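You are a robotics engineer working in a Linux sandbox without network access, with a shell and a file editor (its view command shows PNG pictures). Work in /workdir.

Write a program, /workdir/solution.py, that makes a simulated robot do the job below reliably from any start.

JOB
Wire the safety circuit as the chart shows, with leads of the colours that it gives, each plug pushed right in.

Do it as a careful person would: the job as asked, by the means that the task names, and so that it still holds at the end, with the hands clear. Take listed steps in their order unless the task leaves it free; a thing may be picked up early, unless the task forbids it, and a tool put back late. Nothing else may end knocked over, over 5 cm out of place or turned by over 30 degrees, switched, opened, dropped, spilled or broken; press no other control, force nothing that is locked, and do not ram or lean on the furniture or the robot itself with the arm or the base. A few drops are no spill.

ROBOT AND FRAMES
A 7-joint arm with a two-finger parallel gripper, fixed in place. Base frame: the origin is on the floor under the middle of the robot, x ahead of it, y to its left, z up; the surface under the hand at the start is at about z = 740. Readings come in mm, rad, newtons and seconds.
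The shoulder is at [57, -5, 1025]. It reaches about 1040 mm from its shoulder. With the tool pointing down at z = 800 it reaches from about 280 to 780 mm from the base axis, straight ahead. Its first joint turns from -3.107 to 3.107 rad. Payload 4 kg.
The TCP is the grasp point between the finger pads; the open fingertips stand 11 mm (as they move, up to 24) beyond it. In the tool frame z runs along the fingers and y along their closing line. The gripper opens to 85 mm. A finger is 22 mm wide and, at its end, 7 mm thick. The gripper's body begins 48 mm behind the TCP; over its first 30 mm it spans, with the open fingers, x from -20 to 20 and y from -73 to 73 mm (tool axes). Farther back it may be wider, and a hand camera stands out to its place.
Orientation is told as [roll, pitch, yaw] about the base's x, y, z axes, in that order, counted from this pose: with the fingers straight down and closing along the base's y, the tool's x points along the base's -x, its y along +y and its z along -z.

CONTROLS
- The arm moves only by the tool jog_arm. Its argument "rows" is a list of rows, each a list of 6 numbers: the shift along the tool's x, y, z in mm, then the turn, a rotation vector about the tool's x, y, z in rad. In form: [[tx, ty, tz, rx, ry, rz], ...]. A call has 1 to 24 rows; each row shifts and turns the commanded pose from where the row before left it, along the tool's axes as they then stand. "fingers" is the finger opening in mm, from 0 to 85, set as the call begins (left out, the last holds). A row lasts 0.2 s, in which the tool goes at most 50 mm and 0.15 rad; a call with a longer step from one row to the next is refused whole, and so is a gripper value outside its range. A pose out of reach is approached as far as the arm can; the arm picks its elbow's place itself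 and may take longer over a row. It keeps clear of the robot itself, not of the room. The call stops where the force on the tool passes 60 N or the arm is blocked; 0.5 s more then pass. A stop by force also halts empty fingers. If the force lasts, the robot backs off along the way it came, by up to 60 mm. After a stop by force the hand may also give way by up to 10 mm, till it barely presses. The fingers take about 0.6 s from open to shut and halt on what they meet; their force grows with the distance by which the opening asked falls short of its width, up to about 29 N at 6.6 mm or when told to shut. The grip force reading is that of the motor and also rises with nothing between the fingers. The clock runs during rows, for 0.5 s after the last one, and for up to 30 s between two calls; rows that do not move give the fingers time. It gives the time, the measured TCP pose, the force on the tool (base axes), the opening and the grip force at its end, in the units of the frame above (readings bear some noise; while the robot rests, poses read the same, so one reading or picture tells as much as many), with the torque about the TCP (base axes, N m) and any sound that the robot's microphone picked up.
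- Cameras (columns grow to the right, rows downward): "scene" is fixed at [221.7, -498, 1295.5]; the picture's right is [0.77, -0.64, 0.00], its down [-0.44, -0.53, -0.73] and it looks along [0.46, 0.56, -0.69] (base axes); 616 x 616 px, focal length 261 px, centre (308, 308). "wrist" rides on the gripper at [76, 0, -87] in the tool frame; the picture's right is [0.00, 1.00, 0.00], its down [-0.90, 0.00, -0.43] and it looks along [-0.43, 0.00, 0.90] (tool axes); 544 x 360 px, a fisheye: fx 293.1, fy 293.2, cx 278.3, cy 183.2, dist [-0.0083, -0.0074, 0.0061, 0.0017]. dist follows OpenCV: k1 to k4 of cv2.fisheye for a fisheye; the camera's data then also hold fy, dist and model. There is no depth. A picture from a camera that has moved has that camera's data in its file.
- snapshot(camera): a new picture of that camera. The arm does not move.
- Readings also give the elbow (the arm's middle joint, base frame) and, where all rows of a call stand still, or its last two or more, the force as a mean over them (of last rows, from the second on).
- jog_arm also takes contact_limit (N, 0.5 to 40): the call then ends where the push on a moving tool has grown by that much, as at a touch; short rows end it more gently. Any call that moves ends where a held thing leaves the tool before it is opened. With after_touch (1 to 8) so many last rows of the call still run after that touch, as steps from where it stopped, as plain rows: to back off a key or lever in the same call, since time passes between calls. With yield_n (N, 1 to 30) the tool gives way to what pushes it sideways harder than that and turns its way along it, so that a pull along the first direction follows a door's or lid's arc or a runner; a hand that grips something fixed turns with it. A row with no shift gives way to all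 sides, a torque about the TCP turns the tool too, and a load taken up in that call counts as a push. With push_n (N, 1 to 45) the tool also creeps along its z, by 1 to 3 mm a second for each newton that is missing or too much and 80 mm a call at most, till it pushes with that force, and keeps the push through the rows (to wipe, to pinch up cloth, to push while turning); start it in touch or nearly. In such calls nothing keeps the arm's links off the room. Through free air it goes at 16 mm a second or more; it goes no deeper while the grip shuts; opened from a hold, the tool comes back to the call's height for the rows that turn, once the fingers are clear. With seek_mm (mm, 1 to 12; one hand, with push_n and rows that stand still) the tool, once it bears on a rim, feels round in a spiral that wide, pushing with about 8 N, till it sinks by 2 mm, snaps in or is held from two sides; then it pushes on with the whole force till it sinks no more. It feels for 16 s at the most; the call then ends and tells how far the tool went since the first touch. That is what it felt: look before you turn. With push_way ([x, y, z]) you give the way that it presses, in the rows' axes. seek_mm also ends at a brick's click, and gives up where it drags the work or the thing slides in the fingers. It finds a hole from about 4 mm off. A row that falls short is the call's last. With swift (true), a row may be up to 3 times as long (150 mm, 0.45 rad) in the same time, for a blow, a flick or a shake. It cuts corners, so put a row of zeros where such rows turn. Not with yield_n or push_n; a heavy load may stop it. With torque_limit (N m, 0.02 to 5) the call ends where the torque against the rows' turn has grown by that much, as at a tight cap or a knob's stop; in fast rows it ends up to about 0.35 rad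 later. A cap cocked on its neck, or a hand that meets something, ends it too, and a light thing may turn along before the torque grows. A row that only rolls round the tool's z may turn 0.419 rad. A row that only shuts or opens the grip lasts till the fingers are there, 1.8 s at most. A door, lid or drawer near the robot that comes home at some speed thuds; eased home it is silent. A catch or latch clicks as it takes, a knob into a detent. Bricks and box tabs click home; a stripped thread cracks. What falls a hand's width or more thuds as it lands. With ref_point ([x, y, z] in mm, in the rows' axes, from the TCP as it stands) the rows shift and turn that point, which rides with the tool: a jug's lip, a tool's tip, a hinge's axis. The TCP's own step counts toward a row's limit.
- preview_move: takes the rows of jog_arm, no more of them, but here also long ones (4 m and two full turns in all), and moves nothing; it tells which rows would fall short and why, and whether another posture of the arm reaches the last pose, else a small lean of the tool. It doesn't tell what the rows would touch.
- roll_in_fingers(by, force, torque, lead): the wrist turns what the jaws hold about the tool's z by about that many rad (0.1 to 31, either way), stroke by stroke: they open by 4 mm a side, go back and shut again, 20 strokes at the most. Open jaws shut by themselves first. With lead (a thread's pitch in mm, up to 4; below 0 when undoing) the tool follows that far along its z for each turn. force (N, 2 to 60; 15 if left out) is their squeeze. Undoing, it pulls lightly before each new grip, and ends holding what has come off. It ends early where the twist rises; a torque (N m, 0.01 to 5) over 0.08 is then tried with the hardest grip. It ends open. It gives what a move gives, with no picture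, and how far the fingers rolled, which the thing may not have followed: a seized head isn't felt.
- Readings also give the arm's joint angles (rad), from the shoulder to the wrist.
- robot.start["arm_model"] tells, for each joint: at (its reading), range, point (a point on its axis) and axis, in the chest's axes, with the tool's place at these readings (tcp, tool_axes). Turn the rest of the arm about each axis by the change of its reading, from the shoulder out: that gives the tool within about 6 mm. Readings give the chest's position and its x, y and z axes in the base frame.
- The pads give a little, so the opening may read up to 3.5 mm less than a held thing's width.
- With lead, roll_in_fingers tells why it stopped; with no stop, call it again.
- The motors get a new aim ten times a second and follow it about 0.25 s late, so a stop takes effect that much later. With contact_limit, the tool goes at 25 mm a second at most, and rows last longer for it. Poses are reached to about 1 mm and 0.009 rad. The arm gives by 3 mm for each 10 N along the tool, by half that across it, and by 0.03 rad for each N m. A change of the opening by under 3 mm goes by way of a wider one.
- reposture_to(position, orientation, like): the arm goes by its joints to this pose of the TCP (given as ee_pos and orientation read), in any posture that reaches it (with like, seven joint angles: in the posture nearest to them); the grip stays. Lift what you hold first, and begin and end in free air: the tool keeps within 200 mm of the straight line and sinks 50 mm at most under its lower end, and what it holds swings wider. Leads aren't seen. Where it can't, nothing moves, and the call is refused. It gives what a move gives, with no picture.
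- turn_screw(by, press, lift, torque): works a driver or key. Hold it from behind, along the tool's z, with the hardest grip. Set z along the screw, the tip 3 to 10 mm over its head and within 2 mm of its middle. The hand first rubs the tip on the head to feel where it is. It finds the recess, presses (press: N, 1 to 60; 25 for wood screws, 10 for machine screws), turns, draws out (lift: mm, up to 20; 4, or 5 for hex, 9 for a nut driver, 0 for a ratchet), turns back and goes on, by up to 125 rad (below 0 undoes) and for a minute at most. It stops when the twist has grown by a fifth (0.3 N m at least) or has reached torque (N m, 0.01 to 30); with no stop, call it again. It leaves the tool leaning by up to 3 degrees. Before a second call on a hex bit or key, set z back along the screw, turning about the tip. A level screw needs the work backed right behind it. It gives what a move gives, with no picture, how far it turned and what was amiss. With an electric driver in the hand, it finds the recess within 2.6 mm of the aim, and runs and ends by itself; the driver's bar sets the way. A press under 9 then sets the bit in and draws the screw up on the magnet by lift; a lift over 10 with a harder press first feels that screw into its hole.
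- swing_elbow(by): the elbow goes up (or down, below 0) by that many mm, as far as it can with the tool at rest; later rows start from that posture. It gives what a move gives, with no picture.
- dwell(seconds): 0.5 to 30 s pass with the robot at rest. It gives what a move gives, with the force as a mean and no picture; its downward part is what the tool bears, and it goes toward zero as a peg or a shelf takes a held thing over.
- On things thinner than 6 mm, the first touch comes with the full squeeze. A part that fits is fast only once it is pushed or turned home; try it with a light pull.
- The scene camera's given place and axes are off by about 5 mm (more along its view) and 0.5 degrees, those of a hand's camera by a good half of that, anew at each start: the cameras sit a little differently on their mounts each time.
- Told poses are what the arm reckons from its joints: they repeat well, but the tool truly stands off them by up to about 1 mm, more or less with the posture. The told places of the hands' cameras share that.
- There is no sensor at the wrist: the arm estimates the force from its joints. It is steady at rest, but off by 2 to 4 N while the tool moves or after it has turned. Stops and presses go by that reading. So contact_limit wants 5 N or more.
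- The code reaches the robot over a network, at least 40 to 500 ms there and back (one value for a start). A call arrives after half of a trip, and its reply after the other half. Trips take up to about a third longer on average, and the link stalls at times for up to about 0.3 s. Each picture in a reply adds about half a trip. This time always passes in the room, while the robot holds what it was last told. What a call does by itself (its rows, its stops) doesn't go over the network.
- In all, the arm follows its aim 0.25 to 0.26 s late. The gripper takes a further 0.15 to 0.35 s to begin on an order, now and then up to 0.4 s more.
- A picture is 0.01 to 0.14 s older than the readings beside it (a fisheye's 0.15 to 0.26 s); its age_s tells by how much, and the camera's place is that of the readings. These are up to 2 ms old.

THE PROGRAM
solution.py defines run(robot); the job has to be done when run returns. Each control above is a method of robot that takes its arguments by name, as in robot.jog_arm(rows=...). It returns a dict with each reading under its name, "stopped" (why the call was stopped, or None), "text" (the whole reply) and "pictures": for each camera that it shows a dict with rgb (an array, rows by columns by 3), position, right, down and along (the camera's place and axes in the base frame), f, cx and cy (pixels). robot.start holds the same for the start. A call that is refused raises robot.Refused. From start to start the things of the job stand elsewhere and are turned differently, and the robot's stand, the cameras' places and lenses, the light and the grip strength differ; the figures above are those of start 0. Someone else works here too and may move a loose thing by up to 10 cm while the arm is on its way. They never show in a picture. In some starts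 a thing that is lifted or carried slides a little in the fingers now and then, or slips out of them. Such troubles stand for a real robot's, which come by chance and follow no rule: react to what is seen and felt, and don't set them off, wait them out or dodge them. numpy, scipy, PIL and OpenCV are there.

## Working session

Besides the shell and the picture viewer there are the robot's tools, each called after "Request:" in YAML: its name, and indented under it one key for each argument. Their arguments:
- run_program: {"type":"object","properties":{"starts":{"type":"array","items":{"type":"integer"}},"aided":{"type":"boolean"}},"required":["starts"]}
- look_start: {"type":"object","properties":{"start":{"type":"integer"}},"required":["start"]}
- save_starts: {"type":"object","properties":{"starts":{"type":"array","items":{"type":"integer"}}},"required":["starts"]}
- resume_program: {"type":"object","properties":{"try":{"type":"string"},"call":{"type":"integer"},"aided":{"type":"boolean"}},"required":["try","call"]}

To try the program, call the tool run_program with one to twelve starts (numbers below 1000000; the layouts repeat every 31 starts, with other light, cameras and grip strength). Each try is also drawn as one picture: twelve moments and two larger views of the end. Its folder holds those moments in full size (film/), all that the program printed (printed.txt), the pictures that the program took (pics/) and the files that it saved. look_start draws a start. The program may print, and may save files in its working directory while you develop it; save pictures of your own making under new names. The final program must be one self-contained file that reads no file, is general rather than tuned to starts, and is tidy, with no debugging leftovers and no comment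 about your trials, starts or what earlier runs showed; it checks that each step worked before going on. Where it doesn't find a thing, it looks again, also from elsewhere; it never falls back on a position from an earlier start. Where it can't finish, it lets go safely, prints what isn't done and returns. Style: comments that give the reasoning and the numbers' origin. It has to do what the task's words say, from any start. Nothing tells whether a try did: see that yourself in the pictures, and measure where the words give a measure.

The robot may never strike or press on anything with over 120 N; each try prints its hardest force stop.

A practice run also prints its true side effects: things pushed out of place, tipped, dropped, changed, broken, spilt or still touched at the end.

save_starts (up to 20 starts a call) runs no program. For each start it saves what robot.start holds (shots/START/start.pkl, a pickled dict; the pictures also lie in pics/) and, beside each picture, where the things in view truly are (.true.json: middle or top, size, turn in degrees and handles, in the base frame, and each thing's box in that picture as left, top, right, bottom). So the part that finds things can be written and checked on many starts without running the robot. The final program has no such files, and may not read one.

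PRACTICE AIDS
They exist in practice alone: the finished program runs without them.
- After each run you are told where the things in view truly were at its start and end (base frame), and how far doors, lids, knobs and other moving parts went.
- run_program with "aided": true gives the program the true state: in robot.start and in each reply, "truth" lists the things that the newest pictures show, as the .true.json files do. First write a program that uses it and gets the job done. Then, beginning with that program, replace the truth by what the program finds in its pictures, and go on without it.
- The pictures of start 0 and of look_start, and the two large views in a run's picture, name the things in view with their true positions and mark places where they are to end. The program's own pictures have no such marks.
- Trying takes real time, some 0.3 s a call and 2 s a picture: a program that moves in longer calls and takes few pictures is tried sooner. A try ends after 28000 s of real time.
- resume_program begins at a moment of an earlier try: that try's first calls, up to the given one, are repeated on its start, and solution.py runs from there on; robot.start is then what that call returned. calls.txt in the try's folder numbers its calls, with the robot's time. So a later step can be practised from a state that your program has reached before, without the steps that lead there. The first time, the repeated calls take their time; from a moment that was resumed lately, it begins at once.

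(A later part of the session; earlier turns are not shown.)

```bash
cd /workdir && cp -r src src_024 && sed -n 1,560p solution.py
```

```text
"""Wire the safety circuit: read the chart, then plug the leads in one by one.

The wrist camera finds the board and is calibrated on its sockets. Before each plug is handled,
the leads of its colour are looked at afresh and their cables traced, to tell which plugs belong
together. The plug is gripped from above, checked in the fingers, felt into its socket, pushed
until it snaps, and then looked at. In the end all plugs are looked at once more.

All lengths are in mm and all angles in rad, in the robot's base frame.
"""
import contextlib
import itertools
from collections import Counter
from dataclasses import dataclass

import cv2
import numpy as np
from scipy import ndimage
from scipy.optimize import least_squares, minimize
from scipy.spatial import cKDTree
from scipy.spatial.transform import Rotation

# The shapes below were measured in calibrated pictures of the wrist camera.

# The board: its sockets from left to right, and how far left of its middle each one is.
SOCKET_NAMES = ["STOP A", "STOP B", "GATE A", "GATE B", *"12345678",
                "RESET A", "RESET B", "LAMP A", "LAMP B"]
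SOCKET_LEFT = np.array([289, 255, 202, 168, 119, 85, 51, 17,
                        -17, -51, -85, -119, -168, -202, -255, -289], float)
SOCKET_HEIGHT = 34.0        # over the table
MODULE_HEIGHT = 60.0
BOARD_HALF_WIDTH = 332.0    # of its base plate
MODULE_LEFT = {"yellow": 272, "red": 185, "blue": -185, "green": -272}

# A plug, along its axis from where the cable enters: boot, barrel, pin.
BARREL_START, BARREL_END, PIN_END = 10.0, 43.0, 59.0
BARREL_MIDDLE = (BARREL_START + BARREL_END) / 2
PLUG_RADIUS = 6.5
CABLE_RADIUS = 2.0
CABLE_LENGTH = 337.0
CABLE_STEP = 5.0            # between the points of a traced cable

# Hue (degrees) and saturation of the leads, once the table is balanced to grey.
COLOURS = {"red": (3, 0.68), "yellow": (44, 0.73), "blue": (219, 0.64), "green": (133, 0.54)}

# The arm, from its arm_model, and the gripper.
WRIST_TO_TCP = 310.0
WRIST_NEAREST = 258.0       # to the shoulder; at 243 the elbow is at its limit
WRIST_FARTHEST = 712.0      # at 735 the elbow is straight
FINGER_TIP = 24.1           # beyond the TCP when nearly shut, found by touching the table
FINGER_HALF_WIDTH = 11.0
FINGER_THICKNESS = 7.0
OPEN = 85
LOOK_DOWN = 0.44            # the lean at which the camera looks straight down

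TABLE = 740.0               # roughly, as the task gives it; it is measured along with the board
UP = np.array([0.0, 0.0, 1.0])


class Setback(Exception):
    """A step did not work, but may after a fresh look."""


class GiveUp(Exception):
    """The job cannot go on."""


def unit(v):
    return v / np.maximum(np.linalg.norm(v, axis=-1, keepdims=True), 1e-9)


def wrap(angle):
    return (angle + np.pi) % (2 * np.pi) - np.pi


def heading(yaw, climb=0.0):
    return np.array([np.cos(yaw) * np.cos(climb), np.sin(yaw) * np.cos(climb), np.sin(climb)])


def bearing(direction):
    return np.arctan2(direction[1], direction[0])


def hand_axes(yaw, lean, roll=0.0):
    """The tool's axes as columns, with the camera on the side that yaw points to.

    With lean the fingers point ahead of straight down; roll turns them about that level heading.
    """
    return Rotation.from_euler("yxz", [-lean, roll, yaw]).as_matrix() @ np.diag([1.0, -1.0, -1.0])


def nearest_rotation(matrix):
    u, _, vt = np.linalg.svd(matrix)
    return u @ vt


def sample(image, uv, outside=0.0):
    """Bilinear samples of a one-channel image at (column, row) places."""
    return ndimage.map_coordinates(image, [uv[..., 1], uv[..., 0]], order=1, cval=outside)


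def peak_offset(before, peak, after):
    """Where the parabola through three neighbouring samples has its top."""
    return (before - after) / (2 * min(before - 2 * peak + after, -1e-9))


# ---------------------------------------------------------------- pictures

class Shot:
    """A picture of the wrist camera with its fisheye model."""

    def __init__(self, data, camera, tool, mount_error):
        self.rgb = np.asarray(data["rgb"], np.float32)
        self.value = self.rgb.max(axis=2)
        self.tool = tool
        self.focal = np.array([data["f"], data.get("fy", data["f"])])
        self.centre = np.array([data["cx"], data["cy"]])
        self.distortion = np.array([*data["dist"][::-1], 1.0])
        self.told_origin, self.told_axes = camera
        self.correct(mount_error)
        self.cover = self._colour_cover()
        self.coloured = sum(self.cover.values())
        # The gripper is black and has no fine parts.
        dark = (self.value < 0.42 * np.median(self.value)) & (self.coloured < 0.5)
        self.hidden = ndimage.binary_dilation(ndimage.binary_opening(dark, iterations=4),
                                              iterations=8).astype(np.float32)

    def correct(self, mount_error):
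        """Apply the camera's shift and turn on its mount (six numbers, in its own axes)."""
        self.origin = self.told_origin + mount_error[:3] @ self.told_axes
        self.axes = Rotation.from_rotvec(mount_error[3:]).as_matrix() @ self.told_axes

    def _colour_cover(self):
        """For each lead colour, the share of each pixel that has this colour."""
        grey = (self.value - self.rgb.min(axis=2) < 0.25 * self.value) & (self.value > 70)
        cast = np.median(unit(self.rgb[grey]), axis=0) if grey.any() else np.ones(3)
        balanced = (self.rgb * cast.mean() / cast).astype(np.float32)
        hue, saturation, value = cv2.split(cv2.cvtColor(balanced, cv2.COLOR_RGB2HSV))
        # Near black, saturation is only grain.
        saturation *= np.minimum(value / 45, 1)
        cover = {}
        for name, (own_hue, own_saturation) in COLOURS.items():
            near = np.clip((24 - np.abs((hue - own_hue + 180) % 360 - 180)) / 8, 0, 1)
            cover[name] = near * np.clip((saturation - 0.08) / (own_saturation - 0.14), 0, 1)
        return cover

    def project(self, points):
        q = (np.asarray(points, float) - self.origin) @ self.axes.T
        radius = np.maximum(np.hypot(q[..., 0], q[..., 1]), 1e-9)
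        angle = np.arctan2(radius, q[..., 2])
        bent = angle * np.polyval(self.distortion, angle ** 2)
        return q[..., :2] * (bent / radius)[..., None] * self.focal + self.centre

    def rays(self, pixels):
        m = (np.asarray(pixels, float) - self.centre) / self.focal
        angle = bent = np.linalg.norm(m, axis=-1, keepdims=True)
        for _ in range(5):
            angle = bent / np.polyval(self.distortion, angle ** 2)
        return np.concatenate([unit(m) * np.sin(angle), np.cos(angle)], axis=-1) @ self.axes

    def on_level(self, pixels, z):
        rays = self.rays(pixels)
        return self.origin + rays * (z - self.origin[2]) / rays[..., 2:]

    def shows(self, points, margin=4):
        uv = self.project(points)
        size = np.array(self.value.shape[::-1])
        return np.all((uv > margin) & (uv < size - 1 - margin), axis=-1)

    def shows_plainly(self, points):
        return self.shows(points).all() and not sample(self.hidden, self.project(points)).any()

    def flatten(self, images, points, outside=0.0):
        """Resample images of this shot on a grid of points in space."""
        uv = self.project(points).astype(np.float32)
        return [cv2.remap(image, uv[..., 0], uv[..., 1], cv2.INTER_LINEAR, borderValue=outside)
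                for image in images]


def grid(origin, row_axis, rows, column_axis, columns):
    """Points of a plane: origin + rows[i] * row_axis + columns[j] * column_axis."""
    return (origin + np.asarray(rows)[:, None, None] * row_axis
            + np.asarray(columns)[None, :, None] * column_axis)


# ---------------------------------------------------------------- the arm

class Arm:
    """Moves to poses in the base frame and takes pictures."""

    def __init__(self, robot):
        self.robot = robot
        self.shoulder = (np.array(robot.start["chest position"], float)
                         + robot.start["arm_model"]["point"][1])
        self._note(robot.start)
        self._aim = self.position, self.axes
        self.camera = (robot.start["pictures"]["wrist"]["position"] - self.position) @ self.axes
        self.mount_error = np.zeros(6)
        self._mounts = []
        self.heard = ""

    def _note(self, reply):
        self.position = np.array(reply["ee_pos"], float)
        self.axes = Rotation.from_euler("xyz", reply["orientation"]).as_matrix() * [-1, 1, -1]
        self.force = np.array(reply["ft_force"], float)
        self.gap = float(reply["finger_gap"])
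        self.joints = np.array(reply["joint angles"], float)

    def _rows(self, poses, step):
        """Rows through the poses; the last ones are shorter, so that the arm ends at rest."""
        rows = []
        position, axes = self._aim
        for index, (goal, goal_axes) in enumerate(poses):
            shift, turn = goal - position, Rotation.from_matrix(axes.T @ goal_axes).as_rotvec()
            need = max(np.linalg.norm(shift) / step, np.linalg.norm(turn) / 0.14, 0.01)
            shares = [1.0] * int(np.ceil(need))
            if index == len(poses) - 1 and np.linalg.norm(shift) / len(shares) > 10:
                shares += [0.5, 0.15]
            for share in np.array(shares) / sum(shares):
                rows.append([*(share * shift @ axes).tolist(), *(share * turn).tolist()])
                axes = axes @ Rotation.from_rotvec(share * turn).as_matrix()
            position = goal
        return rows

    def follow(self, poses, step=45, wait=0, pressing=False, **options):
        """Go through (position, axes) poses. Returns False if the call was stopped.

        Rows count from the commanded pose. In free air that is taken to be the measured one,
        which keeps errors from adding up; when pressing, it lies beyond it.
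        """
        rows = self._rows(poses, step) + [[0.0] * 6] * wait
        for first in range(0, len(rows), 24):
            reply = self.robot.jog_arm(rows=rows[first:first + 24], **options)
            self._note(reply)
            self.heard += "".join(line for line in reply["text"].splitlines() if "heard" in line)
            if reply["stopped"]:
                self._aim = self.position, self.axes
                return False
        self._aim = poses[-1]
        if not pressing and np.linalg.norm(self.force) < 4:
            self._aim = self.position, self.axes
        return True

    def move(self, position, axes=None, **options):
        return self.follow([(position, self._aim[1] if axes is None else axes)], **options)

    def settle(self, position, axes, **options):
        """Move in free air, and correct what friction in the joints has left over."""
        for _ in range(3):
            if not self.move(position, axes, wait=1, **options):
                raise Setback("the hand was stopped on its way")
            if np.abs(self.position - position).max() < 0.6:
                break
        if np.linalg.norm(self.position - position) > 3:
            raise Setback("the hand did not get there")

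    def set_fingers(self, gap):
        self.follow([self._aim], wait=1, pressing=True, fingers=gap)

    @property
    def twisted(self):
        """Whether the elbow has drifted far aside or the wrist has flipped, which costs reach."""
        return np.abs(self.joints[[2, 4]]).max() > 1.2 or self.joints[5] < 0

    def untwist(self, position, axes):
        """Go to about this pose in free air, with the elbow up and the wrist bent down."""
        orientation = Rotation.from_matrix(axes * [-1, 1, -1]).as_euler("xyz")
        for shift in ((0, 0, 0), (50, 0, 0), (0, 80, 0), (0, -80, 0)):
            with contextlib.suppress(self.robot.Refused):
                self._note(self.robot.reposture_to(position=(position + shift).tolist(),
                                                   orientation=orientation.tolist(),
                                                   like=[0, 0.3, 0, 1.7, 0, 1.1, 0]))
                self._aim = self.position, self.axes
                return

    def look(self):
        data = self.robot.snapshot(camera="wrist")["pictures"]["wrist"]
        camera_axes = nearest_rotation([data["right"], data["down"], data["along"]])
        # The camera's axes are told more finely than the tool's, so the tool's are taken from
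        # them, by way of the mean turn between the two.
        self._mounts.append(camera_axes @ self.axes)
        axes = camera_axes.T @ nearest_rotation(np.sum(self._mounts, axis=0))
        camera = self.position + axes @ self.camera, camera_axes
        return Shot(data, camera, (self.position, axes), self.mount_error)

    def to_wrist(self, position, axes):
        """The line from the shoulder to the wrist, with the tool at this pose."""
        return position - WRIST_TO_TCP * axes[:, 2] - self.shoulder

    def spare_reach(self, position, axes):
        distance = np.linalg.norm(self.to_wrist(position, axes))
        return min(WRIST_FARTHEST - distance, distance - WRIST_NEAREST)

    def within_reach(self, position, axes):
        """The nearest place at this height that the arm reaches with ease."""
        while np.linalg.norm(self.to_wrist(position, axes)) > WRIST_FARTHEST - 15:
            position = position - 5 * unit(self.to_wrist(position, axes) * [1, 1, 0])
        # Room to the side counts for less, as the next move may pass in front of the shoulder.
        while np.linalg.norm(self.to_wrist(position, axes) * [1, 0.5, 1]) < WRIST_NEAREST + 20:
            position = position + [5, 0, 0]
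        return position


# ---------------------------------------------------------------- the board and the chart

class Board:
    """The row of modules; its origin is on the socket faces, at the middle of the socket row."""

    def __init__(self, origin, yaw):
        self.origin, self.yaw = np.array(origin, float), float(yaw)
        self.inward, self.left = heading(yaw), heading(yaw + np.pi / 2)
        self.table = self.origin[2] - SOCKET_HEIGHT
        self.sockets = self.origin + SOCKET_LEFT[:, None] * self.left

    def point(self, inward, left, height):
        return self.origin + inward * self.inward + left * self.left + (height - SOCKET_HEIGHT) * UP

    def local(self, points):
        """Coordinates as point() takes them."""
        axes = np.array([self.inward, self.left, UP])
        return (points - self.origin) @ axes.T + SOCKET_HEIGHT * UP


def find_board(shot, table):
    """Find the board roughly by its modules: coloured front, white label, coloured top."""
    cell = 3.0
    reach = np.arange(-200, 201) * cell
    inward, left = np.meshgrid(np.arange(31) * cell, np.arange(-115, 116) * cell, indexing="ij")
    middle = shot.on_level(shot.centre, table)
    # Height, span from the front, and sign of each part's colour.
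    parts = [(48, (0, 3), 1), (MODULE_HEIGHT, (5, 35), -1), (MODULE_HEIGHT, (42, 78), 1)]
    best_score, best = 0.0, None
    for yaw in np.radians(np.arange(-30, 31, 2)):
        points = grid(middle, heading(yaw), reach[70:-70], heading(yaw + np.pi / 2), reach)
        score = 0
        for height, (near, far), sign in parts:
            covers = shot.flatten([shot.cover[name] for name in MODULE_LEFT], points + height * UP)
            band = (inward >= near) & (inward <= far)
            for cover, own_left in zip(covers, MODULE_LEFT.values()):
                patch = np.float32((np.abs(left - own_left) < 40) & band)
                score = score + sign * cv2.matchTemplate(cover, patch / patch.sum(), cv2.TM_CCORR)
        i, j = np.unravel_index(score.argmax(), score.shape)
        if score[i, j] > best_score:
            best_score, best = score[i, j], Board(points[i, j + 115] + SOCKET_HEIGHT * UP, yaw)
    # A module in full view scores about 1.6.
    return best if best_score > len(MODULE_LEFT) else None


def find_sockets(shot, board, search):
    """Pixels of the sockets' middles, by index, sought within search of where board has them."""
    cell = 1 / 3
    radius = np.hypot(*np.meshgrid(*[np.arange(-28, 29) * cell] * 2))
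    # A socket is a dark hole inside a dark ring.
    light = ((radius > 2.4) & (radius < 4.6)) | (radius > 7.5)
    pattern = cv2.GaussianBlur(light.astype(np.float32), (0, 0), 1.7)
    half = int(search / cell)
    offsets = np.arange(-half - 28, half + 29) * cell
    found = {}
    for index, socket in enumerate(board.sockets):
        if not shot.shows(socket, margin=20):
            continue
        face, = shot.flatten([shot.value], grid(socket, UP, offsets, board.left, offsets))
        score = cv2.matchTemplate(face, pattern, cv2.TM_CCOEFF_NORMED)
        i, j = np.unravel_index(score.argmax(), score.shape)
        if score[i, j] > 0.72 and 0 < i < 2 * half and 0 < j < 2 * half:
            up = i - half + peak_offset(*score[i - 1:i + 2, j])
            left = j - half + peak_offset(*score[i, j - 1:j + 2])
            found[index] = shot.project(socket + cell * (up * UP + left * board.left))
    return found


def find_pad_edges(shots):
    """Points on the open pads' outline: where they are, where they show, and the edges' normals."""
    shot = shots[0]
    # The dark fingers stay put in the picture while the background changes.
    lightest = np.max([each.value / np.median(each.value) for each in shots], axis=0).clip(0, 1)
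    edges = [((-6, 42.5, 10.8), (5, 42.5, 10.8)),           # the pad's end, in the tool's axes
             ((-10.2, 42.5, 6), (-10.2, 42.5, -10)),        # its far side
             ((11, 44.5, 7.0), (11, 48, 7.0))]              # its near corner
    position, axes = shot.tool
    points = np.array([np.linspace(*edge, 6) * [1, side, 1] for edge in edges for side in (1, -1)])
    points = position + points @ axes.T
    pixels = shot.project(points)
    normals = unit(np.gradient(pixels, axis=1))[..., ::-1] * [1, -1]
    offsets = np.arange(-7, 7, 0.1)
    profiles = sample(lightest, pixels[:, :, None] + offsets[:, None] * normals[:, :, None])
    steepness = np.abs(ndimage.gaussian_filter1d(profiles, 7, order=1))
    found = pixels + offsets[steepness.argmax(axis=-1), None] * normals
    return points, found, normals


def calibrate(shots, board):
    """Fit the board's pose and the camera's error on its mount to the sockets and the pads."""
    guess = np.r_[np.zeros(6), board.origin, board.yaw, np.zeros(3 * len(shots))]
    # The pads are so near that they can only be found once the mount is roughly known.
    for search, pad_weight in ((14, 0), (5, 2), (5, 2)):
        seen = [find_sockets(shot, board, search) for shot in shots]
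        pad_points, pad_pixels, pad_normals = find_pad_edges(shots)

        def misfit(x):
            sockets = Board(x[6:9], x[9]).sockets
            # The mount is off by about 3 mm and 0.3 degrees, each told pose by some tenths of a mm.
            parts = [x[:3] / 4, x[3:6] / 0.007, x[10:] / 0.3]
            for shot, found, slip in zip(shots, seen, x[10:].reshape(-1, 3)):
                shot.correct(x[:6])
                if found:
                    pixels = shot.project(sockets[list(found)] + slip)
                    parts.append((pixels - list(found.values())).ravel() / 0.2)
            off_edge = np.sum((shots[0].project(pad_points) - pad_pixels) * pad_normals, axis=-1)
            return np.concatenate(parts + [pad_weight * off_edge.ravel()])

        guess = least_squares(misfit, guess, loss="soft_l1", x_scale="jac").x
        errors = misfit(guess)
        board = Board(guess[6:9], guess[9])
    if sum(len(found) >= 3 for found in seen) < 4 or np.median(np.abs(errors)) > 2:
        return None
    return board, guess[:6]


def find_chart(shot, table):
    """The chart's frame (origin, right, up), from the eight colour swatches of its list.

    They stand in two columns 205.4 apart and four rows 28.55 apart, the lowest 27 over the table,
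    on a card that leans back by 30 degrees. The origin is the lower left swatch.
    """
    swatches = np.array(list(itertools.product((0, 205.4), 28.55 * np.arange(4))))

    def frame(x):
        return x[:3], heading(x[3] - np.pi / 2), heading(x[3], x[4])

    def pixels(x):
        origin, right, up = frame(x)
        return shot.project(origin + swatches @ [right, up])

    blobs = []
    for cover in shot.cover.values():
        _, _, stats, middles = cv2.connectedComponentsWithStats((cover > 0.6).astype(np.uint8))
        area, box = stats[:, 4], stats[:, 2] * stats[:, 3]
        blobs += list(middles[(area > 25) & (area < 900) & (area > 0.5 * box)])
    if len(blobs) < len(swatches):
        return None
    blobs, slope = np.array(blobs), np.pi / 3
    tree = cKDTree(blobs)
    guesses = []
    for left, right in itertools.permutations(shot.on_level(blobs, table + 27), 2):
        if abs(np.linalg.norm(right - left) - swatches[-1, 0]) < 12:
            guesses.append(np.r_[left, bearing(right - left) + np.pi / 2, slope])
    if not guesses:
        return None
    guess = min(guesses, key=lambda x: tree.query(pixels(x))[0].sum())
    matched = blobs[tree.query(pixels(guess))[1]]
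    fit = least_squares(lambda x: np.r_[(pixels(x) - matched).ravel(), (x[4] - slope) / 0.01],
                        guess, x_scale="jac")
    return frame(fit.x) if np.abs(fit.fun).max() < 2 else None


def read_chart(shot, table):
    """The chart's wires as (colour, left socket, right socket), or None if it is not all plain.

    Its diagram shows the socket row at a scale of 0.637. Each wire goes down from one terminal,
    across, and up to the other.
    """
    chart = find_chart(shot, table)
    if chart is None:
        return None
    origin, right, up = chart
    points = grid(origin + 185 * up + 180 * right, -up, np.arange(90), right, np.arange(-200, 201))
    terminals = np.round(200 - 0.637 * SOCKET_LEFT).astype(int)
    candidates = []
    for colour, cover in zip(shot.cover, shot.flatten(shot.cover.values(), points)):
        # The card is cream: only what is more coloured than its surroundings is a line.
        line = cv2.morphologyEx(cover, cv2.MORPH_TOPHAT, np.ones((13, 13)))
        line = cv2.dilate((line > 0.2).astype(np.float32), np.ones((5, 5)))
        legs = np.cumsum(line, axis=0) / np.arange(1, len(line) + 1)[:, None]
        below = np.roll(ndimage.uniform_filter1d(line, 11, axis=0), -10, axis=0)
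        for a, b in itertools.combinations(range(len(terminals)), 2):
            first, last = terminals[a], terminals[b]
            drawn = np.minimum(line[:, first:last].mean(axis=1), legs[:, [first, last]].min(axis=1))
            # A line that runs on past a corner is some other wire's, crossing there.
            runs_on = np.maximum.reduce([below[:, first], below[:, last],
                                         line[:, first - 15:first - 4].mean(axis=1),
                                         line[:, last + 5:last + 16].mean(axis=1)])
            score = (drawn - runs_on)[8:-10].max()
            candidates.append((score, colour, a, b))
    wires, taken = [], set()
    for score, colour, a, b in sorted(candidates, reverse=True):
        if score > 0.6 and not taken & {a, b}:
            wires.append((colour, a, b))
            taken |= {a, b}
    return sorted(wires, key=lambda wire: wire[1]) if len(taken) == len(terminals) else None


# ---------------------------------------------------------------- plugs and cables

@dataclass(eq=False)
class Plug:
    colour: str
    middle: np.ndarray          # of the barrel
    yaw: float                  # where the pin points
    climb: float = 0.0
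    socket: int = None          # the one that it sits in
    home: bool = False          # whether it is pushed right in
    support: float = 0.0        # the share of its outline that the pictures showed
    cable: np.ndarray = None    # points along its cable, from the boot on
    twin: "Plug" = None         # the plug at the cable's other end

    @property
    def axis(self):
        return heading(self.yaw, self.climb)

    def at(self, along):
        return self.middle + np.multiply.outer(np.asarray(along) - BARREL_MIDDLE, self.axis)

    def take_pose(self, other):
        self.middle, self.yaw, self.climb = other.middle, other.yaw, other.climb
        self.socket, self.home = other.socket, other.home

    def distance(self, other):
        ends = [0, PIN_END]
        return np.linalg.norm(self.at(ends) - other.at(ends), axis=1).mean()


def seated_plug(board, colour, socket, out=0.0):
    middle = board.sockets[socket] - (BARREL_END - BARREL_MIDDLE + out) * board.inward
    return Plug(colour, middle, board.yaw, socket=socket)


def outline(plug, eye):
    """The coloured body's outline seen from eye: points, outward normals and weights.

    The last six points are on the rim of the barrel's front.
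    """
    axis, sight = plug.axis, unit(eye - plug.middle)
    side = unit(np.cross(axis, sight))
    # Of each round edge, this half shows farther toward the pin than the edge's middle.
    bulge = np.cross(side, axis) * np.sign((plug.at(BARREL_END) - eye) @ axis)
    rear_bulge = np.cross(side, axis) * np.sign((plug.at(BARREL_START) - eye) @ axis)
    parts, rim = [], []
    for way in (side, -side):
        # The boot's and the barrel's flanks, then the barrel's rear and front rims.
        parts += [(plug.at(s) + (3.1 + 0.16 * s) * way, way, 1) for s in (2, 4, 6)]
        parts += [(plug.at(s) + PLUG_RADIUS * way, way, 1) for s in (12, 14, *range(19, 42, 3))]
        for t in (5.5, 6.0):
            point = plug.at(BARREL_START) + t * way - np.sqrt(PLUG_RADIUS ** 2 - t * t) * rear_bulge
            parts.append((point, way - axis, 1.5))
        for t in (3.0, 3.8, 4.6):
            point = plug.at(BARREL_END) + t * way + np.sqrt(PLUG_RADIUS ** 2 - t * t) * bulge
            rim.append((point, axis, 1.5))
    return [np.array(column) for column in zip(*parts, *rim)]


def silhouette(plug, eye, rays):
    """For each ray from eye, whether it meets the plug's colour (0 to 1, soft over 1 mm)."""
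    axis, start = plug.axis, eye - plug.at(0)
    slope = rays @ axis + 1e-9
    nearest = (start @ axis - slope * (rays @ start)) / (1 - slope ** 2)

    def meets(span, radii):
        along = np.clip(nearest, *span)
        off = start + ((along - start @ axis) / slope)[:, None] * rays - along[:, None] * axis
        return np.clip(0.5 + np.interp(along, span, radii) - np.linalg.norm(off, axis=1), 0, 1)
```

```bash
cd /workdir && sed -n 561,1100p solution.py
```

```text
    # Cable, boot and barrel as they show between the fingers, where colour bleeds into the shade.
    body = np.max([meets((-30, 0), (CABLE_RADIUS,) * 2), meets((-2.5, BARREL_START), (3.1, 4.7)),
                   meets((BARREL_START - 1.5, BARREL_END - 0.5), (PLUG_RADIUS,) * 2)], axis=0)
    return body * (1 - meets((BARREL_END - 0.5, PIN_END), (2.3, 2.3)) * (slope < 0))


def find_edges(shot, plug, reach):
    """The edges within reach (mm) of a plug's outline: pixels, normals and distinctness."""
    points, outward, _ = outline(plug, shot.origin)
    pixels = shot.project(points)
    normals = unit(shot.project(points + 0.1 * outward) - pixels)
    reach = max(2.0, reach * shot.focal[0] / np.linalg.norm(plug.middle - shot.origin))
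    offsets = np.arange(-reach - 3, reach + 3, 0.125)
    places = pixels[:, None] + offsets[:, None] * normals[:, None]
    own = sample(shot.cover[plug.colour], places)
    inside, outside = np.roll(own, 12, axis=1), np.roll(own, -12, axis=1)
    fading = -ndimage.gaussian_filter1d(own, 6, order=1) * 8
    brightening = ndimage.gaussian_filter1d(np.log(sample(shot.value, places) + 10), 6, order=1) * 8
    # Against something of the same colour, only the shading tells where the plug ends.
    strength = (fading + np.abs(brightening) * outside) * (inside > 0.5)
    if unit(shot.origin - plug.at(BARREL_END)) @ plug.axis > 0.1:
        # The barrel's front shows, and it may be too dark to have a colour.
        strength[-6:] = (fading + brightening)[-6:]
    nearness = (1 - 0.5 * (offsets / reach) ** 2) * (np.abs(offsets) <= reach)
    best = (strength * nearness).argmax(axis=1)
    distinct = np.clip(strength[np.arange(len(best)), best] / 0.15 - 0.2, 0, 1)
    return pixels + offsets[best, None] * normals, normals, distinct * shot.shows(points)


def fit_plug(shots, guess, prior):
    """Lay a plug's outline on the edges in the shots. prior(plug) gives further misfits."""
    def posed(x):
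        return Plug(guess.colour, x[:3].copy(), wrap(x[3]), x[4])

    def off_edges(plug):
        for shot, (pixels, normals, distinct) in zip(shots, edges):
            points, _, weights = outline(plug, shot.origin)
            yield np.sum((shot.project(points) - pixels) * normals, axis=1), distinct, weights

    def misfit(x):
        # Edges more than about half a pixel off count less and less: they are something else's.
        parts = [np.sign(off) * np.sqrt(np.log1p((off / 0.6) ** 2)) * distinct * weights
                 for off, distinct, weights in off_edges(posed(x))]
        return np.concatenate(parts + [prior(posed(x))])

    x = np.r_[guess.middle, guess.yaw, guess.climb]
    for reach in (3.5, 2.0, 1.2):
        edges = [find_edges(shot, posed(x), reach) for shot in shots]
        x = least_squares(misfit, x, x_scale=[1, 1, 1, 0.05, 0.05], max_nfev=12, ftol=1e-3).x
    plug = posed(x)
    plug.support = np.median([np.mean(distinct * (np.abs(off) < 1.2))
                              for off, distinct, _ in off_edges(plug)])
    return plug


def lying_on(table):
    """The prior for a loose plug: likely flat on the table, but maybe on top of something."""
    def prior(plug):
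        above = plug.at([BARREL_START, BARREL_END])[:, 2] - table - PLUG_RADIUS
        return np.where(above < 0, 2 * above, 2 * np.sqrt(np.log1p(above ** 2)))
    return prior


def plug_likeness(shot, colour, middles, axes):
    """How well plugs at these places explain the colours in the shot (1 at best)."""
    own = shot.cover[colour]
    own_or_covered = np.maximum(own, 0.75 * np.minimum(shot.coloured, 1))
    sight = unit(middles - shot.origin)
    side = unit(np.cross(axes, sight))
    slant = np.abs(np.sum(axes * sight, axis=1))
    overhang = (PLUG_RADIUS * slant / np.sqrt(1.0001 - slant ** 2))[:, None]

    def mean(image, alongs, asides, shift=0.0):
        along, aside = np.array(list(itertools.product(alongs, asides)), float).T
        points = (middles[:, None] + (along - BARREL_MIDDLE + shift)[..., None] * axes[:, None]
                  + aside[:, None] * side[:, None])
        return sample(image, shot.project(points)).mean(axis=1)

    barrel = mean(own_or_covered, range(12, 42, 4), (-4.3, 0, 4.3))
    boot = mean(own_or_covered, (-3, 1, 4, 7), (-1, 1))
    flanks = mean(own, range(13, 42, 7), (-9, 9))
    shoulders = mean(own, (1, 5), (-7, 7), -0.5 * overhang)
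    ahead = mean(own, (46, 50), (-4, 0, 4), overhang)
    return 2.0 * barrel + 0.6 * boot - 0.5 * flanks - 0.3 * shoulders - 0.5 * ahead - 1.6


def likeliest(shots, guesses):
    middles, axes = np.array([(guess.middle, guess.axis) for guess in guesses]).swapaxes(0, 1)
    likeness = sum(plug_likeness(shot, guesses[0].colour, middles, axes) for shot in shots)
    return guesses[likeness.argmax()]


def protrusion(shot, board, colour, socket):
    """How far a plug of this colour stands out of the socket, or None if there is none in it."""
    home = seated_plug(board, colour, socket)

    def prior(plug):
        return np.r_[(board.local(plug.middle) - board.local(home.middle)) / [10, 1, 0.5],
                     wrap(plug.yaw - board.yaw) / 0.03, plug.climb / 0.02]

    fits = [fit_plug([shot], seated_plug(board, colour, socket, out), prior) for out in (0, 4, 8)]
    # Of the good fits the first is taken: in a blurred picture, the others stop short of the plug.
    fit = fit_plug([shot], max(fits, key=lambda each: min(each.support, 0.88)), prior)
    out = (home.middle - fit.middle) @ board.inward
    # With less than 5 of its pin in the socket, a plug would not stay there.
    return out if fit.support > 0.6 and out < PIN_END - BARREL_END - 5 else None


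def behind_board(shot, board, points):
    """Whether the board stands at, or in the line of sight to, these points."""
    shares = np.linspace(0, 1, 5)[:, None, None]
    top = board.table + 2 * MODULE_HEIGHT
    along = shares * (top - points[:, 2:]) / (shot.origin[2] - points[:, 2:])
    inward, left, height = np.moveaxis(board.local(points + along * (shot.origin - points)), -1, 0)
    front = np.where(height > MODULE_HEIGHT + 5, 35, -2)
    return np.any((inward > front) & (np.abs(left) < 316), axis=0)


def find_plugs(shot, board, colour, seated):
    """The loose plugs of a colour in a shot, the most convincing first."""
    own = shot.cover[colour]
    rows, columns = np.nonzero(cv2.blur(own, (3, 3)) > 0.6)
    pixels = np.c_[columns, rows]
    pixels = pixels[shot.rays(pixels)[:, 2] < -0.6]
    spots = np.unique(np.round(shot.on_level(pixels, board.table + PLUG_RADIUS) / 2) * 2, axis=0)
    spots[:, 2] = board.table + PLUG_RADIUS
    spots = spots[~behind_board(shot, board, spots)]
    for plug in seated:
        image = shot.on_level(shot.project(plug.at(range(0, 50, 3))), board.table + PLUG_RADIUS)
        spots = spots[cKDTree(image).query(spots)[0] > 9]
    # A barrel is wider than a cable and narrower than a bin.
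    ring = np.array([heading(angle) for angle in np.linspace(0, 2 * np.pi, 36, endpoint=False)])
    inner = sample(np.minimum(shot.coloured, 1), shot.project(spots[:, None] + 4.3 * ring[::3]))
    outer = sample(own, shot.project(spots[:, None] + 22 * ring[::2]))
    spots = spots[(inner.mean(axis=1) > 0.8) & (outer.mean(axis=1) < 0.6)]
    middles, axes = np.repeat(spots, len(ring), axis=0), np.tile(ring, (len(spots), 1))
    likeness = plug_likeness(shot, colour, middles, axes)
    plugs = []
    for _ in range(12):
        if likeness.max(initial=0) < 0.3:
            break
        best = likeness.argmax()
        guess = Plug(colour, middles[best], bearing(axes[best]))
        plug = fit_plug([shot], guess, lying_on(board.table))
        spent = (np.linalg.norm(middles - guess.middle, axis=1) < 8) & (axes @ guess.axis > 0.8)
        if plug.support + likeness[best] > 0.95:
            if shot.shows_plainly(plug.at(range(0, 50, 5))):
                plugs.append((plug.support + likeness[best], plug))
            body = cKDTree(plug.at(range(4, 41, 2)))
            for along in (-12, 0, 12):
                spent |= body.query(middles + along * axes)[0] < 9
        likeness[spent] = 0
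    return [plug for _, plug in sorted(plugs, key=lambda scored: -scored[0])]


def first_few(places, few):
    """Marks the first few of the places in each cell of a unit grid."""
    cells = np.round(places) @ 1e3 ** np.arange(places.shape[1])
    order = np.argsort(cells, kind="stable")
    marks = np.ones(len(cells), bool)
    marks[order[few:]] = cells[order[few:]] != cells[order[:-few]]
    return marks


def trace_cable(shot, board, start, plugs):
    """Follow the cable from one of the plugs, by a beam search over smooth curves on its colour.

    Returns the cheapest curve as (cost, points) for each other plug that one of the right length
    reaches, and the cheapest first half of a cable.
    """
    step, beam = CABLE_STEP, 1500
    ends = [plug for plug in plugs if plug is not start]
    turns = np.radians([-40, -26, -15, -8, -3, 0, 3, 8, 15, 26, 40])
    own = cv2.GaussianBlur(shot.cover[start.colour], (0, 0), 0.7)
    # Being thin, a cable shows paler than a plug. How pale is seen just behind the boots.
    stubs = shot.project([plug.at([-15, -20, -25]) for plug in plugs])
    own = np.minimum(own / max(np.median(sample(cv2.dilate(own, np.ones((5, 5))), stubs)), 0.5), 1)
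    # Under another cable, behind the fingers or outside the picture, it may or may not be there.
    unknown = 0.55
    maybe = np.maximum(np.minimum(cv2.GaussianBlur(shot.coloured, (0, 0), 0.7), 1), shot.hidden)
    toll = (1 - np.maximum(own, unknown * maybe)) ** 2
    for plug in plugs:
        if plug.socket is None:
            first, last = np.round(shot.project(plug.at([15, 38]))).astype(int).tolist()
            width = 2 * PLUG_RADIUS * shot.focal[0] / np.linalg.norm(plug.middle - shot.origin)
            cv2.line(toll, first, last, (1 - unknown) ** 2, max(1, int(width)))

    def height(travelled):
        """From a raised plug the cable sinks to the table within about 130 mm."""
        floor = board.table + CABLE_RADIUS + 1
        return floor + (start.at(0)[2] - floor) * (1 + np.cos(min(travelled / 130, 1) * np.pi)) / 2

    def curve(index):
        points = []
        for places, parents in reversed(history):
            points.append(places[index])
            index = parents[index]
        return np.array(points[::-1])

    places, headings, costs = start.at([0]), np.array([start.yaw + np.pi]), np.zeros(1)
    history, arrivals, first_half = [(places, [0])], {}, None
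    for travelled in np.arange(step, CABLE_LENGTH + 45, step):
        parents = np.repeat(np.arange(len(costs)), len(turns))
        headings = (headings[:, None] + turns).ravel()
        places = places[parents] + step * np.c_[np.cos(headings), np.sin(headings), 0 * headings]
        places[:, 2] = height(travelled)
        inward, left, _ = board.local(places).T
        costs = ((costs[:, None] + 3 * turns ** 2).ravel()
                 + 3 * sample(toll, shot.project(places), (1 - unknown) ** 2)
                 + 3 * ((inward > 0) & (np.abs(left) < BOARD_HALF_WIDTH)))
        # The beam is kept wide: one curve for each pose, and only so many for each neighbourhood.
        keep = np.argsort(costs)
        keep = keep[first_few(np.c_[places[keep, :2] / 1.5, wrap(headings[keep]) / 0.12], 1)]
        keep = keep[first_few(places[keep, :2] / 10, 16)][:beam]
        places, headings, costs = places[keep], headings[keep], costs[keep]
        history.append((places, parents[keep]))
        if first_half is None and travelled > CABLE_LENGTH / 2:
            first_half = curve(0)
        for end in ends if travelled > CABLE_LENGTH - 45 else ():
            boot = shot.on_level(shot.project(end.at(0)), height(travelled))
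            miss = np.linalg.norm(places - boot, axis=1)
            total = (costs + (miss / 4) ** 2 + 2 * wrap(headings - end.yaw) ** 2
                     + ((travelled - CABLE_LENGTH) / 12) ** 2 + 1e3 * (miss > 8))
            if total.min() < arrivals.get(end, [1e3])[0]:
                arrivals[end] = total.min(), curve(total.argmin())
    return arrivals, first_half


def find_stretch(shots, plug, index, table):
    """A stretch of a plug's traced cable, toward the plug, shifted to where near shots show it."""
    spine = plug.cable[index - 3:index + 4][::-1] * [1, 1, 0] + table * UP
    aside = unit(np.cross(UP, spine[-1] - spine[0]))
    # Much higher than its boot, a cable of this colour would be another lead's.
    heights = np.arange(CABLE_RADIUS, max(plug.at(0)[2] - table, 0) + 8)
    shifts = grid(0, aside, np.arange(-8, 8.1, 0.5), UP, heights).reshape(-1, 1, 3)
    score = sum(sample(cv2.GaussianBlur(shot.cover[plug.colour], (0, 0), 2),
                       shot.project(spine + shifts)) for shot in shots).mean(axis=1)
    return spine + shifts[np.argmax(score - 0.03 * np.linalg.norm(shifts[:, 0], axis=1))]


def lone_plug(plugs, shot, board):
    """Of a set that lacks a plug, the one whose cable leads least plainly to any of the others."""
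    ends = [plug for plug in plugs if plug.twin not in plugs]      # made wires lack nothing
    doubts = {}
    for plug in ends:
        arrivals, plug.cable = trace_cable(shot, board, plug, ends)
        plug.twin = plug.twin or plug
        doubts[plug] = min((cost for cost, _ in arrivals.values()), default=np.inf)
    return max(doubts, key=doubts.get, default=None)


def pairings(indices):
    """All ways to join the indices in twos."""
    if not indices:
        return [frozenset()]
    first, *others = indices
    return [rest | {frozenset((first, other))} for other in others
            for rest in pairings([index for index in others if index != other])]


class Leads:
    """The leads of one colour: where their plugs are, and which two belong together."""

    def __init__(self, colour, wires, glimpsed):
        self.colour, self.wires, self.plugs = colour, wires, glimpsed
        self.count = 2 * len(wires)
        self.doubts = None      # for each pairing, the evidence against it
        self.lone = None        # a plug whose twin was not to be seen in the last survey

    @property
    def seated(self):
        return [plug for plug in self.plugs if plug.socket is not None]

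    @property
    def loose(self):
        return [plug for plug in self.plugs if plug.socket is None]

    @property
    def done(self):
        return sum(plug.home for plug in self.plugs) == self.count

    @property
    def certainty(self):
        return min(sorted(self.doubts.values())[1:], default=np.inf)

    def _earlier_doubt(self, plugs, pairing):
        """What speaks against a pairing, apart from the newest picture."""
        if self.doubts is None:
            # Leads are laid out folded, so that their plugs are likely side by side.
            return sum(min(max(plugs[a].distance(plugs[b]) - 45, 0) / 5, 10) for a, b in pairing)

        def doubt(order):
            """Plugs look alike: each is likely the one seen nearest to its place before."""
            moved = sum(3 * np.log1p((new.distance(self.plugs[old]) / 8) ** 2)
                        for new, old in zip(plugs, order))
            earlier = frozenset(frozenset(order[i] for i in pair) for pair in pairing)
            return moved + min(self.doubts[earlier], 30)

        return min(map(doubt, itertools.permutations(range(self.count))))

    def update(self, plugs, shot, board):
        """Take over a full set of plugs and weigh the cables between them in the shot."""
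        traces = [trace_cable(shot, board, plug, plugs) for plug in plugs]

        def link(a, b):
            arrivals, first_half = traces[a]
            cost, points = arrivals.get(plugs[b], (np.inf, None))
            return (cost, points) if cost < 70 else (70, first_half)

        doubts = {pairing: self._earlier_doubt(plugs, pairing)
                  + sum(min(link(a, b)[0], link(b, a)[0]) for a, b in pairing)
                  for pairing in pairings(range(self.count))}
        best = min(doubts, key=doubts.get)
        self.doubts = {pairing: doubt - doubts[best] for pairing, doubt in doubts.items()}
        self.plugs = plugs
        for a, b in best:
            plugs[a].cable, plugs[b].cable = link(a, b)[1], link(b, a)[1]
            plugs[a].twin, plugs[b].twin = plugs[b], plugs[a]

    def plan(self, board):
        """For each wire that is not made yet, the (plug, socket) moves that make it, in order."""
        def effort(left, right, wire):
            total = 0.0
            for plug, socket in zip((left, right), wire):
                # Only clear evidence is a reason to pull a plug out again.
                total += 50 * (plug.socket not in (None, socket))
                total += (np.linalg.norm(plug.middle - board.sockets[socket]) / 150) ** 2
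            # Seen from the plug for the left socket, an untwisted lead bends to the left.
            bend = np.unwrap(bearing(np.diff(left.cable, axis=0).T))
            return total + 2 * (bend[-1] < bend[0])

        options = []
        for order in itertools.permutations(range(self.count)):
            pairs = list(zip(order[::2], order[1::2]))
            leads = [(self.plugs[a], self.plugs[b]) for a, b in pairs]
            cost = sum(effort(*lead, wire) for lead, wire in zip(leads, self.wires))
            options.append((cost + 5 * self.doubts[frozenset(map(frozenset, pairs))], leads))
        plans = {}
        for lead, wire in zip(min(options, key=lambda option: option[0])[1], self.wires):
            moves = [(plug, socket) for plug, socket in zip(lead, wire)
                     if plug.socket != socket or not plug.home]
            # The plug that is ahead in the way of travel goes first, so that the two never cross.
            travel = sum((board.sockets[socket] - plug.middle) @ board.left
                         for plug, socket in moves)
            if moves:
                plans[wire] = moves if travel > 0 else moves[::-1]
        return plans


# ---------------------------------------------------------------- planning a grasp

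# Boxes round what the hand must not touch, as Board.point() counts: least and greatest corner.
OBSTACLES = np.array([
    [(-8, -334, 0), (90, 334, 4)],          # base plate
    [(0, -316, 0), (82, 316, 60)],          # modules
    [(36, 246, 0), (86, 298, 116)],         # stop button
    [(38, 155, 0), (86, 215, 97)],          # gate switch
    [(38, -295, 0), (86, -165, 97)],        # reset button and lamp
    [(95, -335, 0), (300, 335, 100)],       # the chart, which leans back, in two steps
    [(150, -335, 0), (300, 335, 270)]], float)


def hand_hull(gap):
    """Points on the hand's underside, in the tool's axes."""
    def ring(xs, ys, z):
        return [(x, side * y, z) for x in xs for y in ys for side in (1, -1)]

    half = gap / 2
    return np.array(
        ring((-11, 0, 11), (half, half + FINGER_THICKNESS), FINGER_TIP - 13 * (gap / OPEN) ** 2)
        + ring((-13, 0, 13), (half + 14,), 3) + ring((-18, 0, 18), (half + 24, half + 34), -25)
        + ring((-20, 0, 20), range(13, 74, 20), -48)                    # the gripper's body
        + ring((-54, -38, 38), (0, 20, 40), -73)
        + ring((62,), (0, 25), -90) + ring((85,), (0, 25), -80)         # the camera
        + ring((98,), (0, 25), -100))


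def clearance(board, seated, position, axes, gap):
    """The hand's distance from the board, the chart and the seated plugs."""
    plugs = [[(-BARREL_END, SOCKET_LEFT[plug.socket] - PLUG_RADIUS, 0),
              (0, SOCKET_LEFT[plug.socket] + PLUG_RADIUS, SOCKET_HEIGHT + PLUG_RADIUS)]
             for plug in seated]
    boxes = np.concatenate([OBSTACLES, np.reshape(plugs, (-1, 2, 3))])
    points = board.local(position + hand_hull(gap) @ axes.T)[:, None]
    outside = np.maximum(np.maximum(boxes[:, 0] - points, points - boxes[:, 1]), 0)
    return np.linalg.norm(outside, axis=-1).min()


@dataclass
class Grasp:
    position: np.ndarray
    axes: np.ndarray
    opening: float
    crowding: float     # how much of other leads is under or between the fingers, in square mm


def clutter(shots, points):
    """For a level grid of points: which have a lead at them, and which have one over them."""
    def coloured(places, widen=1):
        """Whether these places have the same colour in all the shots that show them."""
        views = [shot.flatten([cv2.dilate(np.maximum(cover, shot.hidden), np.ones((widen, widen)))
                               for cover in shot.cover.values()],
                              places.reshape(len(places), -1, 3), outside=1.0) for shot in shots]
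        return (np.min(views, axis=0) > 0.5).any(axis=0).reshape(places.shape[:-1])

    heights = np.arange(-6, 42, 1.5)
    space = points + heights[:, None, None, None] * UP
    low, high = space[heights < 10], space[heights > 10]
    # Leads that lie side by side line up in the shots just as one that hangs over them would.
    behind = [eye + (high - eye) * (points[0, 0, 2] - eye[2]) / (high[..., 2:] - eye[2])
              for eye in (shot.origin for shot in shots)]
    lined_up = np.all([coloured(places, widen=7) for places in behind], axis=0)
    return coloured(low).any(axis=0), (coloured(high) & ~lined_up).any(axis=0)


def place_fingers(shots, centre, yaw, radius):
    """Where the fingers best come down beside something round that lies along yaw.

    Returns the point midway between them, their opening, and the crowding.
    """
    cell = 0.5
    along = np.arange(-FINGER_HALF_WIDTH - 1, FINGER_HALF_WIDTH + 2)
    aside = np.arange(0, radius + 18, cell)
    play = np.arange(0.5, 9, cell)[:, None]
    # What is under a finger's outer edge is pushed away; what is farther in gets pinched.
    harm = np.clip(1 - (aside - radius - play) / (FINGER_THICKNESS + 2), 0, 1)
    chosen, crowding = [], 0.0
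    for way in (heading(yaw + np.pi / 2), heading(yaw - np.pi / 2)):
        lying, hanging = clutter(shots, grid(centre, heading(yaw), along, way, aside))
        taken = harm @ (hanging | (lying & (aside > radius + 1.5))).sum(axis=0) * cell
        # 5 mm of play is ample for the errors of the picture and of the arm together.
        best = np.argmin(taken + 1.5 * (play[:, 0] - 5) ** 2)
        chosen.append(centre + (radius + play[best]) * way)
        crowding += taken[best]
    return np.mean(chosen, axis=0), np.linalg.norm(chosen[0] - chosen[1]), crowding


def can_face(point, yaw):
    """Whether the last joint's range lets the hand take this yaw over that point."""
    return abs(wrap(yaw - bearing(point))) < 2.2


def over_floor(centre, axes, opening, floor):
    """The TCP's place with the fingertips round centre, but their lowest corner not below floor."""
    corner = np.abs(axes[2, :2]) @ [FINGER_HALF_WIDTH, opening / 2 + FINGER_THICKNESS]
    beyond = min((centre[2] - floor - corner) / -axes[2, 2], 6)
    return centre - (FINGER_TIP - beyond) * axes[:, 2]


class Hold:
    """Where a plug sits in the tool's axes. The flat pads set it midway and square between them."""

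    def __init__(self, plug, position, axes):
        self.colour = plug.colour
        self._place(plug, position, axes)

    def _place(self, plug, position, axes):
        self.middle = (plug.middle - position) @ axes * [1, 0, 1]
        self.axis = unit(plug.axis @ axes * [1, 0, 1])

    def plug_pose(self, position, axes):
        axis = axes @ self.axis
        return Plug(self.colour, position + axes @ self.middle, bearing(axis), np.arcsin(axis[2]))

    @property
    def lean(self):
        """The fingers' lean that has the plug level."""
        return np.arctan2(self.axis[2], self.axis[0])

    def tool_pose(self, tip, yaw):
        """The tool's pose that has the plug level, pointing along yaw, and its pin's end at tip."""
        axes = hand_axes(yaw, self.lean)
        return tip - axes @ (self.middle + (PIN_END - BARREL_MIDDLE) * self.axis), axes

    def check(self, shot, board):
        """Correct the hold if a shot shows that the plug has slid or swivelled along the pads."""
        expected = self.plug_pose(*shot.tool)
        aside = heading(expected.yaw + np.pi / 2)
        points = grid(expected.at(0), expected.axis, np.arange(-14, 58, 0.6),
                      aside, np.arange(-8, 8.1, 0.8)).reshape(-1, 3)
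        pixels, rays = shot.project(points), unit(points - shot.origin)
        own = sample(shot.cover[self.colour], pixels)
        # Deep shade tells nothing about colour.
        weight = np.clip(sample(shot.value, pixels) / 25 - 1, 0, 1)
        weight[behind_board(shot, board, points)] = 0

        def moved(x):
            # When the cable pulls its rear down, a plug swivels about the pads' front edge.
            sunk = x[3] * (FINGER_HALF_WIDTH - self.middle[0])
            middle = expected.middle + x[:3] @ [expected.axis, aside, UP] - sunk * UP
            return Plug(self.colour, middle, expected.yaw, expected.climb + x[3])

        def misfit(x):
            # A rise looks much like a swivel, but the pads leave little room for it.
            return weight @ (silhouette(moved(x), shot.origin, rays) - own) ** 2 + 3 * x[2] ** 2

        def lacking(plug):
            return weight @ np.maximum(silhouette(plug, shot.origin, rays) - own, 0) ** 2

        guess = min((np.array([slid, 0, 0, swivel]) for slid in range(-12, 13, 3)
                     for swivel in np.arange(-0.6, 0.8, 0.15)), key=misfit)
        simplex = guess + np.vstack([np.zeros(4), np.diag([1.5, 0.5, 1, 0.08])])
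        fit = minimize(misfit, guess, method="Nelder-Mead",
                       options={"initial_simplex": simplex, "maxfev": 150})
        seen = moved(fit.x)
        inside = weight * silhouette(seen, shot.origin, rays)
        if inside @ own < 0.4 * inside.sum():
            raise Setback("the fingers hold something other than the plug")
        # One picture places the pin to about 0.7 mm, so only thrice that counts as a slide.
        # Surplus colour may be some cable's; it is lacking colour that proves the plug has moved.
        if (np.linalg.norm(seen.at(PIN_END) - expected.at(PIN_END)) > 2
                and lacking(seen) < 0.5 * lacking(expected)):
            self._place(seen, *shot.tool)


# ---------------------------------------------------------------- the job

class Wiring:
    """Does the job, and knows at any time how far it has got."""

    LEANS = (0.08, 0.16, 0.24, 0.32, 0.4, 0.48)
    REST = np.array([430.0, 0.0, TABLE + 330]), hand_axes(0, 0)     # high over the open table
    CARRY_HEIGHT = 70.0     # of a held plug: over the seated ones and the modules
    OPEN_TABLE = -235.0     # from the board; the loops of made wires end at about -195
    SNAG = 9                # N: more than the force reading's error, less than unplugs a lead
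    STAND_OFF = 14.0        # of a held pin from the board, where the camera still sees it
    SNAP_DEPTH = 3.0        # a plug that has not snapped home stands out by more than this
    MOST_STEPS = 50         # for one colour, which takes four if all goes well

    def __init__(self, robot):
        self.arm = Arm(robot)
        self.board = None
        self.leads = {}
        self.steps = Counter()
        self.visited = []       # where plugs lay when the hand went for them
        self.pinched = []       # where it went for cables

    @property
    def seated(self):
```

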